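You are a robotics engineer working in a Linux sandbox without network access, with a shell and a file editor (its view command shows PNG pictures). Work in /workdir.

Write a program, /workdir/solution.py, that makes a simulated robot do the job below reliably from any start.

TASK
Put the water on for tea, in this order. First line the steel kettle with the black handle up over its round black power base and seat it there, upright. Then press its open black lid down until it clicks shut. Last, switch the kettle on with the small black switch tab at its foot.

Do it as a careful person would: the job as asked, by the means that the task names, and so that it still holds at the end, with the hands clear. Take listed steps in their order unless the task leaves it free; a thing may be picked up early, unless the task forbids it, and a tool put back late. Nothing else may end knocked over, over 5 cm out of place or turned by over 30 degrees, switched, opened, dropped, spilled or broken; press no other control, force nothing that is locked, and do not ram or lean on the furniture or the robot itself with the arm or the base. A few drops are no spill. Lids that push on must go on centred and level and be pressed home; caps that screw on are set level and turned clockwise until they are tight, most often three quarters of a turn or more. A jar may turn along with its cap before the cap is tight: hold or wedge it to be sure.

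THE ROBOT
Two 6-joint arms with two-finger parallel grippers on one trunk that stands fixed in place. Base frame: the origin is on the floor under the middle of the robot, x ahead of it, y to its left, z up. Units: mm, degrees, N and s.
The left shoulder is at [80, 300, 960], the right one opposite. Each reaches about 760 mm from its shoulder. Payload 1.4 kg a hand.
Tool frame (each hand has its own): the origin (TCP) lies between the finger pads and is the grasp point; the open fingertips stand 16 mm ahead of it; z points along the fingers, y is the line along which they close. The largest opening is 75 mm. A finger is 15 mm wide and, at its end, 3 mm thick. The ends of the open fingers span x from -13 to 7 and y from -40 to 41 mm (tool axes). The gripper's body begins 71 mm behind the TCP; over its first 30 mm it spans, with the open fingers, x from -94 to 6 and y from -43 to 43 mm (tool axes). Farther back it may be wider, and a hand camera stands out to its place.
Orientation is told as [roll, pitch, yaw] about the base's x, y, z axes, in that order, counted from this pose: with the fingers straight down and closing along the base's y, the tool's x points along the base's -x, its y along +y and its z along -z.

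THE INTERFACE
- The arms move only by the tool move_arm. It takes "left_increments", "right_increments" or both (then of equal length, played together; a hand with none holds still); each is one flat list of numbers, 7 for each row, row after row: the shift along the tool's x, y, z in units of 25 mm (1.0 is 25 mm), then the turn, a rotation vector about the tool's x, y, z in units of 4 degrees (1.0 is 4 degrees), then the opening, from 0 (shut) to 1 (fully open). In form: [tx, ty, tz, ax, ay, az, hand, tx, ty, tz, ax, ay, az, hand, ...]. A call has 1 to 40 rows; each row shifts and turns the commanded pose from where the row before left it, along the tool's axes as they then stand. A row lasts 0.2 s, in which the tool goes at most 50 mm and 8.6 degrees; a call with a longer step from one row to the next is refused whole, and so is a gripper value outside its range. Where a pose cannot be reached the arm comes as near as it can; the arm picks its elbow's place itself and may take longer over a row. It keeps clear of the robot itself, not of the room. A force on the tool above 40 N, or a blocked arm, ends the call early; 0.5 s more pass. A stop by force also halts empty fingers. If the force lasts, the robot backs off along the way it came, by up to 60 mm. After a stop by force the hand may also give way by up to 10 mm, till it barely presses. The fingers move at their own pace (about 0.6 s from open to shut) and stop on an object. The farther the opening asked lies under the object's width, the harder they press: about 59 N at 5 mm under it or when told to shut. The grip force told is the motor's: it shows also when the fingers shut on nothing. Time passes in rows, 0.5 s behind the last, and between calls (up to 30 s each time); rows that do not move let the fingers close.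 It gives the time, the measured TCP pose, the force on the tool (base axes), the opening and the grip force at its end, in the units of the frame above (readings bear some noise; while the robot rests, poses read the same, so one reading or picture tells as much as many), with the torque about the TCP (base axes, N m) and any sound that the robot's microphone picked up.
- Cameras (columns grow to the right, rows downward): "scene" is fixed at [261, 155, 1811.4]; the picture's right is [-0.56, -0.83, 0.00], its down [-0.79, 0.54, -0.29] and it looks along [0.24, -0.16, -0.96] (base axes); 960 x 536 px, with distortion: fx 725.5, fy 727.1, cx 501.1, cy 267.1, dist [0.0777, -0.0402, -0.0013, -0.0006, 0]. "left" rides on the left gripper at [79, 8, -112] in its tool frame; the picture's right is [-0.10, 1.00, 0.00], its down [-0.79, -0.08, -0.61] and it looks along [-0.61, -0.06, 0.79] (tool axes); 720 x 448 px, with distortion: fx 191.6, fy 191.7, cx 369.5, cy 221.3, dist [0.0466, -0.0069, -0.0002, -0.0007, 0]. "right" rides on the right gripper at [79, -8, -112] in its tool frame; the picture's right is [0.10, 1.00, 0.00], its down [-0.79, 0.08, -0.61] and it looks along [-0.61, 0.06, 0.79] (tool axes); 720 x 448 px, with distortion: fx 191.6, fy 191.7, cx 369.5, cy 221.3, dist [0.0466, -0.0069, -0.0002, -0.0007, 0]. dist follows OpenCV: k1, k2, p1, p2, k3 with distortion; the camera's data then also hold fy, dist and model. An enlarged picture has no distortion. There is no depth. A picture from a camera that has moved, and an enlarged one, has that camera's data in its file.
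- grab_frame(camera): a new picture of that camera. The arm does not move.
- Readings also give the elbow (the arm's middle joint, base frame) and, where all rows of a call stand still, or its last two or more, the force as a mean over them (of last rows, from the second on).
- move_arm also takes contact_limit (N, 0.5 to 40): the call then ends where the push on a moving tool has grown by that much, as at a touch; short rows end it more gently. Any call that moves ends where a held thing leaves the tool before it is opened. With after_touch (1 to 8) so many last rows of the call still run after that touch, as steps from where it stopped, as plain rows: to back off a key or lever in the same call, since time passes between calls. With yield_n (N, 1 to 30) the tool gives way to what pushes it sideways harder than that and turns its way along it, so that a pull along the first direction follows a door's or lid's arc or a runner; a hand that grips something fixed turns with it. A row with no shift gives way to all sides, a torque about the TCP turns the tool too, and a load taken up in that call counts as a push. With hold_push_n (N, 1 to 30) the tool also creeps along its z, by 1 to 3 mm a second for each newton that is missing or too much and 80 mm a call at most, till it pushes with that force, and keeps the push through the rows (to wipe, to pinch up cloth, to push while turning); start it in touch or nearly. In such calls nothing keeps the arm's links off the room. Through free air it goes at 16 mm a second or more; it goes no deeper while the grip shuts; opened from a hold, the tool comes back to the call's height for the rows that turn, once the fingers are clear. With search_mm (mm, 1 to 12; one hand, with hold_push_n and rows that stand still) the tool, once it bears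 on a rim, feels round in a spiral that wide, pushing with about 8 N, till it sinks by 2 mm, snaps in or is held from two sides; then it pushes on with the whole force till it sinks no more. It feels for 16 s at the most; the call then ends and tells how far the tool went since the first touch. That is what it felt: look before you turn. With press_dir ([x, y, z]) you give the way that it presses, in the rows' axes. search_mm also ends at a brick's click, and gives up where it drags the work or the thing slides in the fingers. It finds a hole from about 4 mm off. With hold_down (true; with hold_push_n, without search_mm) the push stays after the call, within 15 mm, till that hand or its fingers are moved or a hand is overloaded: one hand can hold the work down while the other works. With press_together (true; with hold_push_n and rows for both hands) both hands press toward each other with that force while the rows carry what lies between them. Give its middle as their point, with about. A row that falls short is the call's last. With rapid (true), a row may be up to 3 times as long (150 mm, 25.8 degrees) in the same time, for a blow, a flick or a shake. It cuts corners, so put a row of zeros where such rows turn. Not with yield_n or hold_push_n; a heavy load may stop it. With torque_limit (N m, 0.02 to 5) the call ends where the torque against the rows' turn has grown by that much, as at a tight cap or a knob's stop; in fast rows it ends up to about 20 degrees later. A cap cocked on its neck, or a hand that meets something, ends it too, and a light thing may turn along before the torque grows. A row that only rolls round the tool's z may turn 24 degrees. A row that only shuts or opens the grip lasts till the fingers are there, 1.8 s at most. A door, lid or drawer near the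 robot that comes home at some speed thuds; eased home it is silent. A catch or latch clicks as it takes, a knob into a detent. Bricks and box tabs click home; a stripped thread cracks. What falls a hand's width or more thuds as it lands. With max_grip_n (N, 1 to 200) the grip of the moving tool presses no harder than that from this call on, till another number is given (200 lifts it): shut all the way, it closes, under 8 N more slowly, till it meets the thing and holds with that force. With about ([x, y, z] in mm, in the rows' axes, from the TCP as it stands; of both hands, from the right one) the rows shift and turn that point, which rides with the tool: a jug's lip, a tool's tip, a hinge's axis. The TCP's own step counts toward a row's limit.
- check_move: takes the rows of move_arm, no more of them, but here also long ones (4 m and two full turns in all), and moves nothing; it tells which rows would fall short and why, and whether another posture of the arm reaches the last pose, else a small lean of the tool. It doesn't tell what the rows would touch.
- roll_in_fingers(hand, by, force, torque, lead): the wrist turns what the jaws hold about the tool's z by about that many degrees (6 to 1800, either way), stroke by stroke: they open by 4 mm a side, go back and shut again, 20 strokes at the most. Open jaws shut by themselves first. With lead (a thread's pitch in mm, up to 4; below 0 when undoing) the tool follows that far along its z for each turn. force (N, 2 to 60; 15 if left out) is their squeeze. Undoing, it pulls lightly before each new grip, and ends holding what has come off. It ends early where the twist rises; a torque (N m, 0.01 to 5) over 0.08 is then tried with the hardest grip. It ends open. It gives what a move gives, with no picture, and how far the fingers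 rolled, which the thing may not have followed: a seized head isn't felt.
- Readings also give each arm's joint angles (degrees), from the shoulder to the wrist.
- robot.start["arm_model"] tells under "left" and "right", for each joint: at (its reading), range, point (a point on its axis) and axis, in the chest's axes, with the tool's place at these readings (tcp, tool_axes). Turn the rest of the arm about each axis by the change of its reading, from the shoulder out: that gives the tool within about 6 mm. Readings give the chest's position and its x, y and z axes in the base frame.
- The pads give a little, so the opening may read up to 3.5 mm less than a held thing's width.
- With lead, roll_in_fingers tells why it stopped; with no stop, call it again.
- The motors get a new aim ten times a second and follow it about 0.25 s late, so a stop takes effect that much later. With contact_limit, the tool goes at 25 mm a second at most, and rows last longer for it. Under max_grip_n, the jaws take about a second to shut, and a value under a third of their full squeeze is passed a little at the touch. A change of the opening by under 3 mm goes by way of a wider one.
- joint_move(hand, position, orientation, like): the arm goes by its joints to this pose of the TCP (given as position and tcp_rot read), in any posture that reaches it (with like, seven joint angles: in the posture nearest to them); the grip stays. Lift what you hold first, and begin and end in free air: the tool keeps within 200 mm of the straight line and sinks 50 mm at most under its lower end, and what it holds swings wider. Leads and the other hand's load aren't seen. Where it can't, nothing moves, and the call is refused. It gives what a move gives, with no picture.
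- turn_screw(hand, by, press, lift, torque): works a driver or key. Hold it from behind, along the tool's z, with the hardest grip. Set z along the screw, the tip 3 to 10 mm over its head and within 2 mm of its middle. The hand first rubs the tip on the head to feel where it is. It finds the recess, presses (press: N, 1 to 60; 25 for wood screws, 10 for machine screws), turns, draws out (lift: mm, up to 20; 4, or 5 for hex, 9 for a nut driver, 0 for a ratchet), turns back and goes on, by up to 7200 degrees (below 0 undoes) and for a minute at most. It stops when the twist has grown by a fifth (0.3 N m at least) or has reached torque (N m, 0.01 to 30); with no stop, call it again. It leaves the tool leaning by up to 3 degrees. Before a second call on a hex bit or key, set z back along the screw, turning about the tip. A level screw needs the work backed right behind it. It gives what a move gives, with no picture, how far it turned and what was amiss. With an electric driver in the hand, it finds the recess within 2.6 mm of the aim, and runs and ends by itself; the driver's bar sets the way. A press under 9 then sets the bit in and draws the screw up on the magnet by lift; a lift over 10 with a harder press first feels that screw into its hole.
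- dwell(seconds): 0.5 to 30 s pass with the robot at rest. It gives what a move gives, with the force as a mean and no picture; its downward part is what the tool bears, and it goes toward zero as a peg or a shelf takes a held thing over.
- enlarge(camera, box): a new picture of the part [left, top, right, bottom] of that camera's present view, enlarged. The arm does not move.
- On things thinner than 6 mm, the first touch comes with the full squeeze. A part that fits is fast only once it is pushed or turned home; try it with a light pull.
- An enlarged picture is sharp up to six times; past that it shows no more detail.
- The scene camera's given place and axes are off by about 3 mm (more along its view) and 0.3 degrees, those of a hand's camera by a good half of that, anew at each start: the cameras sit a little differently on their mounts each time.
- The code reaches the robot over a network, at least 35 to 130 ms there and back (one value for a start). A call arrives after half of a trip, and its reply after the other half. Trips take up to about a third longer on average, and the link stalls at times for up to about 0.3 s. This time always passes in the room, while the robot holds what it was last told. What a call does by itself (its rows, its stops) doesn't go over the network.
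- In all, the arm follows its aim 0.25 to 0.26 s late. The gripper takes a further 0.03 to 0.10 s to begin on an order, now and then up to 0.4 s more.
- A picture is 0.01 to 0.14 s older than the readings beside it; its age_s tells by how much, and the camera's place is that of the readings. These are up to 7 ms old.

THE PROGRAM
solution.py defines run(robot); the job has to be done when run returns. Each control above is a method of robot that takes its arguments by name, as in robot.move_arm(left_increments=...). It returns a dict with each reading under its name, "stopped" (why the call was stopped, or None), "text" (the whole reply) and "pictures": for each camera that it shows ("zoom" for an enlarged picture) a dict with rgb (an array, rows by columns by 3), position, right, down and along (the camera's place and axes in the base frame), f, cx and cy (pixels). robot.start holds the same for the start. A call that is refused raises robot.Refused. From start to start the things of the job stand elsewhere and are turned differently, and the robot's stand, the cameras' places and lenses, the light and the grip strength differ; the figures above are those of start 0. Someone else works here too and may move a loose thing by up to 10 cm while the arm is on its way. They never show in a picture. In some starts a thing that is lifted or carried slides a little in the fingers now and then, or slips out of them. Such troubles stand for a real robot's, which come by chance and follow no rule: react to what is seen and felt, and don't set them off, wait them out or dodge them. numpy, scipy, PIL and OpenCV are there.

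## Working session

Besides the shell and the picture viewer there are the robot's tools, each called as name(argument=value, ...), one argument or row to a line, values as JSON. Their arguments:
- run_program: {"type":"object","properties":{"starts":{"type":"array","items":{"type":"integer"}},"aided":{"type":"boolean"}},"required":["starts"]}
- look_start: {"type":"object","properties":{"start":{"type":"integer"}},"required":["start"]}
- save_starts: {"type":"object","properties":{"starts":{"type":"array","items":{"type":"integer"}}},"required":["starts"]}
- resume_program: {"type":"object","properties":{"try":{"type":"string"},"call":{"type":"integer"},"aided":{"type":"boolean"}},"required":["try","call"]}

Start 0 reads:
time_s: 0.0
left_position: [397.4, 299.6, 884.8]
left_tcp_rot: [0.4, -0.1, -0.5]
left_force: [0.0, -0.4, 0.2]
left_ft_torque: [0.0, 0.01, -0.02]
left_finger_gap: 75.0
left_gripper_force: 0.0
left_joint angles: [0.3, 26.8, 0.0, 93.2, 59.9, 90.4, -0.2]
left_elbow: [200.7, 300.4, 1196.0]
right_position: [399.1, -303.5, 884.5]
right_tcp_rot: [-0.5, -0.5, -0.1]
right_force: [0.6, 0.3, 0.5]
right_ft_torque: [0.0, -0.01, -0.01]
right_finger_gap: 75.0
right_gripper_force: 0.0
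right_joint angles: [-0.3, 26.7, 0.0, 93.3, 59.5, 90.5, -0.2]
right_elbow: [196.7, -301.5, 1194.8]
chest position: [0.1, 0.0, 960.1]
chest axes: [[1.0, 0.0, 0.0], [0.0, 1.0, 0.0], [0.0, 0.0, 1.0]]
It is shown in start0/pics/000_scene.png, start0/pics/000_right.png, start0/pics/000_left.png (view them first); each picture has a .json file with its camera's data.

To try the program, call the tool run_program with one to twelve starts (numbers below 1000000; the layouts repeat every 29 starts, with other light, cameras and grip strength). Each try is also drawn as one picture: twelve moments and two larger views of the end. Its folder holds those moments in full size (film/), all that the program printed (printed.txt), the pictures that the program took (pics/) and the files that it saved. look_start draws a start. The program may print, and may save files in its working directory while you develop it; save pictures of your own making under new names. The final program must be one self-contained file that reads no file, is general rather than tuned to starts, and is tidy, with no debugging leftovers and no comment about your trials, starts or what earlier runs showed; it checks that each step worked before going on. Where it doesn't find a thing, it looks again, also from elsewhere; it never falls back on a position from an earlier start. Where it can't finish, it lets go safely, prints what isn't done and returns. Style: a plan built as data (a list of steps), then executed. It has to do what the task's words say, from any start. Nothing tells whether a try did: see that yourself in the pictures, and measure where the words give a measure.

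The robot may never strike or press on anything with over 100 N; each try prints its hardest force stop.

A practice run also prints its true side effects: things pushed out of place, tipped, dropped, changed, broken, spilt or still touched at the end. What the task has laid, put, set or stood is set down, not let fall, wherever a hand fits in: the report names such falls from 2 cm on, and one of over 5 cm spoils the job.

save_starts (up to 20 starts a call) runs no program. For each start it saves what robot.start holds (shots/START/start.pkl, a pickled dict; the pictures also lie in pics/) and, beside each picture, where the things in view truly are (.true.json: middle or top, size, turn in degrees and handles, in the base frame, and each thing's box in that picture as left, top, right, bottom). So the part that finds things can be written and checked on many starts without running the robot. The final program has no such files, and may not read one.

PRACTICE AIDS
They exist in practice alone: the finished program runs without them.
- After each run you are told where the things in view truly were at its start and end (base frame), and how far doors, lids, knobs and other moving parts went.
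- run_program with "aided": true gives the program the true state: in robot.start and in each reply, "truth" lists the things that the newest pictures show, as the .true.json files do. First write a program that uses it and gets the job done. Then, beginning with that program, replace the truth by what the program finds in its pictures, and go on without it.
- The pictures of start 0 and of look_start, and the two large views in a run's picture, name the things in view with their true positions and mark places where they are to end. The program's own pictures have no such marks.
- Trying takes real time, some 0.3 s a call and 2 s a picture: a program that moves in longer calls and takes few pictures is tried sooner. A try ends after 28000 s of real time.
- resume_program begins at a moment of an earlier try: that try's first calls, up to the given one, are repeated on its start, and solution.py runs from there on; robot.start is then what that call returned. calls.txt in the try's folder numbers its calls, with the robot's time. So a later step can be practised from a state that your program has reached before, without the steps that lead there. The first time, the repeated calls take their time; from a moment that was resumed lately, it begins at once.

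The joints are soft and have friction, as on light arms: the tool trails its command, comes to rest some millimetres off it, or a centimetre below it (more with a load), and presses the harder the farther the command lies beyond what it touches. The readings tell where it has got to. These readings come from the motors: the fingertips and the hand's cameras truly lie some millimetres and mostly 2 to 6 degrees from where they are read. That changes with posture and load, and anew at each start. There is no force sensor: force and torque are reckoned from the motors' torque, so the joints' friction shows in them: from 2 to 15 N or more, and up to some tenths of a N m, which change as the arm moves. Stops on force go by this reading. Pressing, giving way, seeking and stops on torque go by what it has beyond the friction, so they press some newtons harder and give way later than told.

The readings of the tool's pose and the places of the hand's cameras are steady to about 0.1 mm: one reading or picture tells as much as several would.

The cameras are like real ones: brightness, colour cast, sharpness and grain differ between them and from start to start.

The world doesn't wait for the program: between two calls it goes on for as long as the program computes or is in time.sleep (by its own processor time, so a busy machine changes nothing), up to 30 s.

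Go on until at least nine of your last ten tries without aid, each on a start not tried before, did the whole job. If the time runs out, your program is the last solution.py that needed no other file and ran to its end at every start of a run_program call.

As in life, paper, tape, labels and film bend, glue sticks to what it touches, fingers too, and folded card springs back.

```bash
cd /workdir; ls -laR . | head -50; cat start0/pics/*.json; nproc; free -g; python3 -c "import numpy, scipy, cv2, PIL, sys; print(sys.version, numpy.__version__, scipy.__version__, cv2.__version__, PIL.__version__)"; pip list 2>/dev/null
```

```text
.:
total 16
drwxr-xr-x  4 agent agent 4096 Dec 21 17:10 .
drwxr-xr-x 22 root  root  4096 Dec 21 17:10 ..
drwxr-xr-x  2 agent agent 4096 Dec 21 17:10 pics
drwxr-xr-x  3 agent agent 4096 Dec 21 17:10 start0

./pics:
total 8
drwxr-xr-x 2 agent agent 4096 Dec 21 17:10 .
drwxr-xr-x 4 agent agent 4096 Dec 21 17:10 ..

./start0:
total 12
drwxr-xr-x 3 agent agent 4096 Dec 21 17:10 .
drwxr-xr-x 4 agent agent 4096 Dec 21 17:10 ..
drwxr-xr-x 2 agent agent 4096 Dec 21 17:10 pics

./start0/pics:
total 1596
drwxr-xr-x 2 agent agent   4096 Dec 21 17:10 .
drwxr-xr-x 3 agent agent   4096 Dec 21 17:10 ..
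-rw-r--r-- 1 agent agent    274 Jan  1  1970 000_left.json
-rw-r--r-- 1 agent agent 395609 Jan  1  1970 000_left.png
-rw-r--r-- 1 agent agent    274 Jan  1  1970 000_right.json
-rw-r--r-- 1 agent agent 521079 Jan  1  1970 000_right.png
-rw-r--r-- 1 agent agent    273 Jan  1  1970 000_scene.json
-rw-r--r-- 1 agent agent 688375 Jan  1  1970 000_scene.png
{"position": [318.2, 307.6, 998.5], "right": [0.1077, 0.9942, 0.0064], "down": [0.7851, -0.0891, 0.6129], "along": [0.61, -0.0609, -0.7901], "f": 191.6, "cx": 369.5, "cy": 221.3, "fy": 191.7, "dist": [0.0466, -0.0069, -0.0002, -0.0007, 0], "model": "radial", "age_s": 0.028}{"position": [319.5, -310.5, 996.0], "right": [-0.095, 0.9954, -0.0103], "down": [0.7814, 0.081, 0.6188], "along": [0.6167, 0.0507, -0.7855], "f": 191.6, "cx": 369.5, "cy": 221.3, "fy": 191.7, "dist": [0.0466, -0.0069, -0.0002, -0.0007, 0], "model": "radial", "age_s": 0.03}{"position": [261.0, 155.0, 1811.4], "right": [-0.5636, -0.826, 0.0], "down": [-0.7913, 0.54, -0.2867], "along": [0.2368, -0.1616, -0.958], "f": 725.5, "cx": 501.1, "cy": 267.1, "fy": 727.1, "dist": [0.0777, -0.0402, -0.0013, -0.0006, 0], "model": "radial", "age_s": 0.047}2
               total        used        free      shared  buff/cache   available
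Mem:               3           0           3           0           0           3
Swap:              0           0           0
3.13.15 (main, Aug  5 2026, 12:25:43) [GCC 15.3.0] 2.3.5 1.16.1 4.12.0 12.3.0
```

View /workdir/start0/pics/000_scene.png

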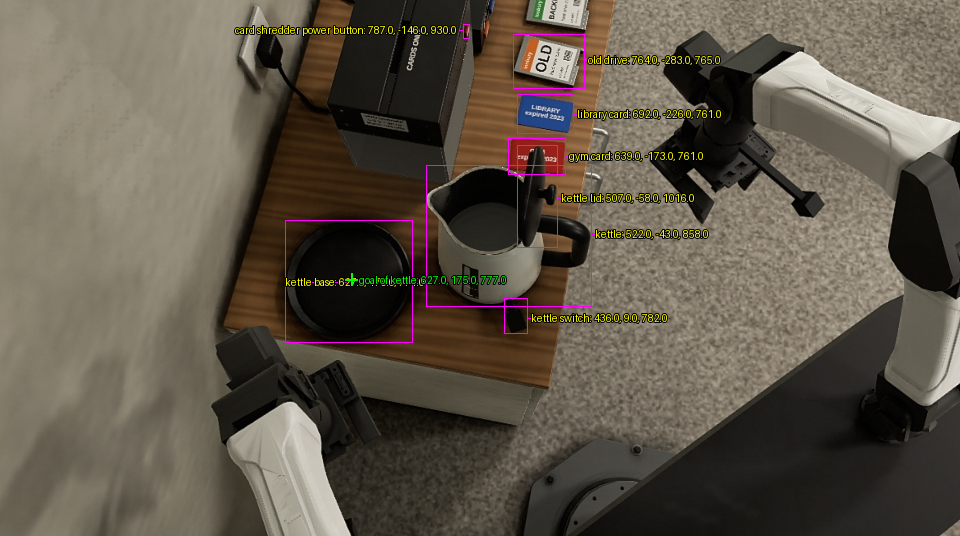

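View /workdir/start0/pics/000_right.png

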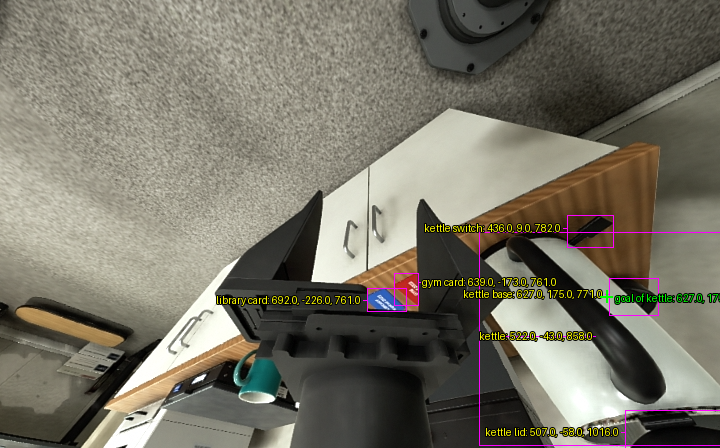

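View /workdir/start0/pics/000_left.png

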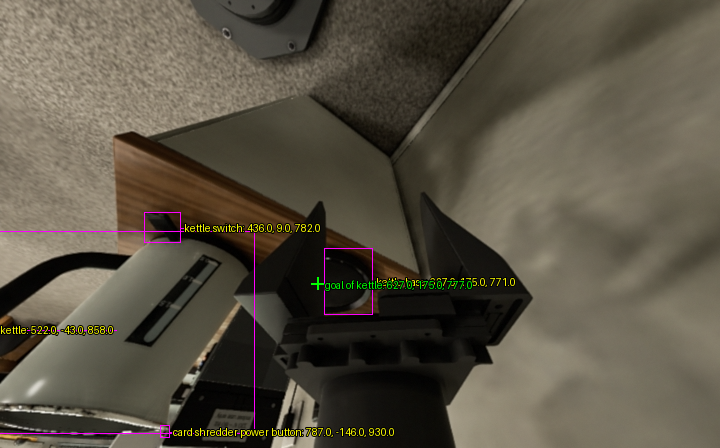

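save_starts(
  starts=[0,1,2,3,4,5,6,7,8,9,10,11,12,13,14,15,16,17,18,19],
)

```text
shots/0: start.pkl, pics/000_scene.true.json, pics/000_right.true.json, pics/000_left.true.json
shots/1: start.pkl, pics/000_scene.true.json, pics/000_right.true.json, pics/000_left.true.json
shots/2: start.pkl, pics/000_scene.true.json, pics/000_right.true.json, pics/000_left.true.json
shots/3: start.pkl, pics/000_scene.true.json, pics/000_right.true.json, pics/000_left.true.json
shots/4: start.pkl, pics/000_scene.true.json, pics/000_right.true.json, pics/000_left.true.json
shots/5: start.pkl, pics/000_scene.true.json, pics/000_right.true.json, pics/000_left.true.json
shots/6: start.pkl, pics/000_scene.true.json, pics/000_right.true.json, pics/000_left.true.json
shots/7: start.pkl, pics/000_scene.true.json, pics/000_right.true.json, pics/000_left.true.json
shots/8: start.pkl, pics/000_scene.true.json, pics/000_right.true.json, pics/000_left.true.json
shots/9: start.pkl, pics/000_scene.true.json, pics/000_right.true.json, pics/000_left.true.json
shots/10: start.pkl, pics/000_scene.true.json, pics/000_right.true.json, pics/000_left.true.json
shots/11: start.pkl, pics/000_scene.true.json, pics/000_right.true.json, pics/000_left.true.json
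shots/12: start.pkl, pics/000_scene.true.json, pics/000_right.true.json, pics/000_left.true.json
shots/13: start.pkl, pics/000_scene.true.json, pics/000_right.true.json, pics/000_left.true.json
shots/14: start.pkl, pics/000_scene.true.json, pics/000_right.true.json, pics/000_left.true.json
shots/15: start.pkl, pics/000_scene.true.json, pics/000_right.true.json, pics/000_left.true.json
shots/16: start.pkl, pics/000_scene.true.json, pics/000_right.true.json, pics/000_left.true.json
shots/17: start.pkl, pics/000_scene.true.json, pics/000_right.true.json, pics/000_left.true.json
shots/18: start.pkl, pics/000_scene.true.json, pics/000_right.true.json, pics/000_left.true.json
shots/19: start.pkl, pics/000_scene.true.json, pics/000_right.true.json, pics/000_left.true.json
```

```bash
cd /workdir; ls shots/0 shots/0/pics; cat shots/0/pics/000_scene.true.json; echo; cat shots/0/pics/000_right.true.json; echo; python3 -c "
import pickle, numpy as np
d=pickle.load(open('shots/0/start.pkl','rb'))
def show(d,ind=0):
    for k,v in d.items():
        if isinstance(v,dict):
            print(' '*ind+str(k)+':'); show(v,ind+2)
        elif isinstance(v,np.ndarray):
            print(' '*ind+str(k), v.shape, v.dtype, v if v.size<20 else '')
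        else: print(' '*ind+str(k), repr(v))
show(d)
"
```

```text
shots/0:
pics
start.pkl

shots/0/pics:
000_left.json
000_left.png
000_left.true.json
000_right.json
000_right.png
000_right.true.json
000_scene.json
000_scene.png
000_scene.true.json
{"time_s": 0.0, "things": [{"name": "kettle", "centre": [522.0, -43.0, 858.0], "size": [219.0, 156.0, 196.0], "yaw": -135.0, "tilt": 0, "foot_top_z": [760.0, 956.0], "handles": [[455.0, -109.0, 873.0]], "box": [426, 165, 591, 306]}, {"name": "kettle base", "top": [627.0, 175.0, 777.0], "size": [20.0, 20.0], "yaw": -145.0}, {"name": "kettle lid", "centre": [507.0, -58.0, 1016.0], "handles": [[491.0, -73.0, 1036.0]], "moves": "turns", "axis": [0.71, -0.71, 0.0], "pivot": [500.0, -64.0, 959.0], "now": 81.8, "shut_open": [0.0, 82.0], "box": [517, 145, 557, 247]}, {"name": "kettle switch", "centre": [436.0, 9.0, 782.0], "handles": [[431.0, 10.0, 786.0]], "moves": "turns", "axis": [-0.26, -0.97, 0.0], "pivot": [474.0, -2.0, 782.0], "now": 0.0, "shut_open": [0.0, 14.0], "box": [504, 298, 527, 333]}, {"name": "kettle base", "centre": [627.0, 175.0, 771.0], "size": [179.0, 179.0, 23.0], "yaw": -55.0, "tilt": 0, "foot_top_z": [760.0, 783.0], "box": [285, 220, 412, 342]}, {"name": "gym card", "centre": [639.0, -173.0, 761.0], "size": [85.0, 54.0, 2.0], "yaw": -130.0, "tilt": 0, "foot_top_z": [760.0, 762.0], "box": [508, 138, 565, 174]}, {"name": "library card", "centre": [692.0, -226.0, 761.0], "size": [85.0, 54.0, 2.0], "yaw": -135.0, "tilt": 0, "foot_top_z": [760.0, 762.0], "box": [517, 94, 573, 133]}, {"name": "old drive", "centre": [764.0, -283.0, 765.0], "size": [70.0, 100.0, 10.0], "yaw": -50.0, "tilt": 0, "foot_top_z": [760.0, 769.0], "box": [513, 34, 584, 88]}, {"name": "card shredder power button", "centre": [787.0, -146.0, 930.0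], "handles": [[785.0, -148.0, 930.0]], "moves": "slides", "axis": [0.71, 0.71, 0.0], "now": -0.0, "shut_open": [0.0, 2.0], "box": [463, 24, 469, 38]}]}
{"time_s": 0.0, "things": [{"name": "kettle", "centre": [522.0, -43.0, 858.0], "size": [219.0, 156.0, 196.0], "yaw": -135.0, "tilt": 0, "foot_top_z": [760.0, 956.0], "handles": [[455.0, -109.0, 873.0]], "box": [479, 232, 746, 445]}, {"name": "kettle base", "top": [627.0, 175.0, 777.0], "size": [20.0, 20.0], "yaw": -145.0}, {"name": "kettle lid", "centre": [507.0, -58.0, 1016.0], "handles": [[491.0, -73.0, 1036.0]], "moves": "turns", "axis": [0.71, -0.71, 0.0], "pivot": [500.0, -64.0, 959.0], "now": 81.8, "shut_open": [0.0, 82.0], "box": [625, 410, 744, 456]}, {"name": "kettle switch", "centre": [436.0, 9.0, 782.0], "handles": [[431.0, 10.0, 786.0]], "moves": "turns", "axis": [-0.26, -0.97, 0.0], "pivot": [474.0, -2.0, 782.0], "now": 0.0, "shut_open": [0.0, 14.0], "box": [567, 215, 613, 247]}, {"name": "kettle base", "centre": [627.0, 175.0, 771.0], "size": [179.0, 179.0, 23.0], "yaw": -55.0, "tilt": 0, "foot_top_z": [760.0, 783.0], "box": [609, 278, 658, 315]}, {"name": "gym card", "centre": [639.0, -173.0, 761.0], "size": [85.0, 54.0, 2.0], "yaw": -130.0, "tilt": 0, "foot_top_z": [760.0, 762.0], "box": [394, 273, 418, 305]}, {"name": "library card", "centre": [692.0, -226.0, 761.0], "size": [85.0, 54.0, 2.0], "yaw": -135.0, "tilt": 0, "foot_top_z": [760.0, 762.0], "box": [367, 288, 406, 311]}, {"name": "old drive", "centre": [764.0, -283.0, 765.0], "size": [70.0, 100.0, 10.0], "yaw": -50.0, "tilt": 0, "foot_top_z": [760.0, 769.0]}, {"name": "card shredder power button", "centre": [787.0, -146.0, 930.0], "handles": [[785.0, -148.0, 930.0]], "moves": "slides", "axis": [0.71, 0.71, 0.0], "now": -0.0, "shut_open": [0.0, 2.0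]}]}
stopped None
text 'time_s: 0.0\nleft_position: [397.4, 299.6, 884.8]\nleft_tcp_rot: [0.4, -0.1, -0.5]\nleft_force: [0.0, -0.4, 0.2]\nleft_ft_torque: [0.0, 0.01, -0.02]\nleft_finger_gap: 75.0\nleft_gripper_force: 0.0\nleft_joint angles: [0.3, 26.8, 0.0, 93.2, 59.9, 90.4, -0.2]\nleft_elbow: [200.7, 300.4, 1196.0]\nright_position: [399.1, -303.5, 884.5]\nright_tcp_rot: [-0.5, -0.5, -0.1]\nright_force: [0.6, 0.3, 0.5]\nright_ft_torque: [0.0, -0.01, -0.01]\nright_finger_gap: 75.0\nright_gripper_force: 0.0\nright_joint angles: [-0.3, 26.7, 0.0, 93.3, 59.5, 90.5, -0.2]\nright_elbow: [196.7, -301.5, 1194.8]\nchest position: [0.1, 0.0, 960.1]\nchest axes: [[1.0, 0.0, 0.0], [0.0, 1.0, 0.0], [0.0, 0.0, 1.0]]'
time_s 0.0
left_position [397.4, 299.6, 884.8]
left_tcp_rot [0.4, -0.1, -0.5]
left_force [0.0, -0.4, 0.2]
left_ft_torque [0.0, 0.01, -0.02]
left_finger_gap 75.0
left_gripper_force 0.0
left_joint angles [0.3, 26.8, 0.0, 93.2, 59.9, 90.4, -0.2]
left_elbow [200.7, 300.4, 1196.0]
right_position [399.1, -303.5, 884.5]
right_tcp_rot [-0.5, -0.5, -0.1]
right_force [0.6, 0.3, 0.5]
right_ft_torque [0.0, -0.01, -0.01]
right_finger_gap 75.0
right_gripper_force 0.0
right_joint angles [-0.3, 26.7, 0.0, 93.3, 59.5, 90.5, -0.2]
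right_elbow [196.7, -301.5, 1194.8]
chest position [0.1, 0.0, 960.1]
chest axes [[1.0, 0.0, 0.0], [0.0, 1.0, 0.0], [0.0, 0.0, 1.0]]
pictures:
  scene:
    position (3,) float64 [ 261.   155.  1811.4]
    right (3,) float64 [-0.5636 -0.826   0.    ]
    down (3,) float64 [-0.7913  0.54   -0.2867]
    along (3,) float64 [ 0.2368 -0.1616 -0.958 ]
    f 725.5
    cx 501.1
    cy 267.1
    fy 727.1
    dist (5,) float64 [ 0.0777 -0.0402 -0.0013 -0.0006  0.    ]
    model 'radial'
    age_s 0.047
    rgb (536, 960, 3) uint8 
  right:
    position (3,) float64 [ 319.5 -310.5  996. ]
    right (3,) float64 [-0.095   0.9954 -0.0103]
    down (3,) float64 [0.7814 0.081  0.6188]
    along (3,) float64 [ 0.6167  0.0507 -0.7855]
    f 191.6
    cx 369.5
    cy 221.3
    fy 191.7
    dist (5,) float64 [ 0.0466 -0.0069 -0.0002 -0.0007  0.    ]
    model 'radial'
    age_s 0.03
    rgb (448, 720, 3) uint8 
  left:
    position (3,) float64 [318.2 307.6 998.5]
    right (3,) float64 [0.1077 0.9942 0.0064]
    down (3,) float64 [ 0.7851 -0.0891  0.6129]
    along (3,) float64 [ 0.61   -0.0609 -0.7901]
    f 191.6
    cx 369.5
    cy 221.3
    fy 191.7
    dist (5,) float64 [ 0.0466 -0.0069 -0.0002 -0.0007  0.    ]
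    model 'radial'
    age_s 0.028
    rgb (448, 720, 3) uint8 
arm_model:
  left:
    at [0.3, 26.76, 0.0, 93.23, 59.95, 90.37, -0.23]
    range [[-148.0, 173.0], [-88.0, 118.0], [0.0, 0.0], [2.0, 175.0], [-88.0, 88.0], [2.0, 178.0], [-118.0, 118.0]]
    point [[60.0, 300.0, -40.9], [80.0, 299.9, 0.0], [80.0, 299.9, 0.0], [198.9, 299.2, 235.7], [441.1, 298.0, 165.2], [480.6, 297.8, 91.2], [441.2, 298.2, 55.9]]
    axis [[0.0, 0.0, -1.0], [0.0053, 1.0, 0.0], [0.0, 0.0, 0.0], [0.0053, 1.0, 0.0], [0.0053, 1.0, 0.0], [1.0, -0.0053, 0.0009], [-0.001, -0.0065, 1.0]]
    slides [False, False, False, False, False, False, False]
    tcp [397.3, 299.5, -75.1]
    tool_axes [[-1.0, 0.0093, -0.0009], [0.0093, 0.9999, 0.0065], [0.001, 0.0065, -1.0]]
  right:
    at [-0.3, 26.75, 0.0, 93.28, 59.5, 90.53, -0.22]
    range [[-148.0, 173.0], [-88.0, 118.0], [0.0, 0.0], [2.0, 175.0], [-88.0, 88.0], [2.0, 178.0], [-118.0, 118.0]]
    point [[60.0, -300.0, -40.9], [80.0, -300.1, 0.0], [80.0, -300.1, 0.0], [198.8, -300.7, 235.8], [441.0, -301.9, 165.1], [481.1, -302.2, 91.5], [441.9, -302.3, 55.8]]
    axis [[0.0, 0.0, 1.0], [0.0052, 1.0, 0.0], [0.0, 0.0, 0.0], [0.0052, 1.0, 0.0], [0.0052, 1.0, 0.0], [-1.0, 0.0052, -0.0084], [0.0083, -0.0093, -0.9999]]
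    slides [False, False, False, False, False, False, False]
    tcp [399.0, -303.5, -75.5]
    tool_axes [[-1.0, 0.0014, -0.0083], [0.0015, 1.0, -0.0093], [0.0083, -0.0093, -0.9999]]
```

```bash
cd /workdir; mkdir -p dev view; cat > dev/montage.py <<'E'
import sys, cv2, numpy as np
def montage(ims, cols, scale=1.0, labels=None):
    ims=[cv2.resize(i,None,fx=scale,fy=scale,interpolation=cv2.INTER_AREA if scale<1 else cv2.INTER_CUBIC) for i in ims]
    h=max(i.shape[0] for i in ims); w=max(i.shape[1] for i in ims)
    rows=(len(ims)+cols-1)//cols
    out=np.zeros((rows*h,cols*w,3),np.uint8)
    for k,i in enumerate(ims):
        r,c=divmod(k,cols); out[r*h:r*h+i.shape[0],c*w:c*w+i.shape[1]]=i
        if labels: cv2.putText(out,str(labels[k]),(c*w+5,r*h+22),0,0.7,(0,255,255),2)
    return out
E
python3 -c "
import sys; sys.path.insert(0,'dev')
from montage import *
for a in range(0,20,6):
    ids=list(range(a,min(a+6,20)))
    cv2.imwrite(f'view/m{a}.png',montage([cv2.imread(f'shots/{i}/pics/000_scene.png') for i in ids],2,1.0,ids))
"
```

```text
(no output)
```

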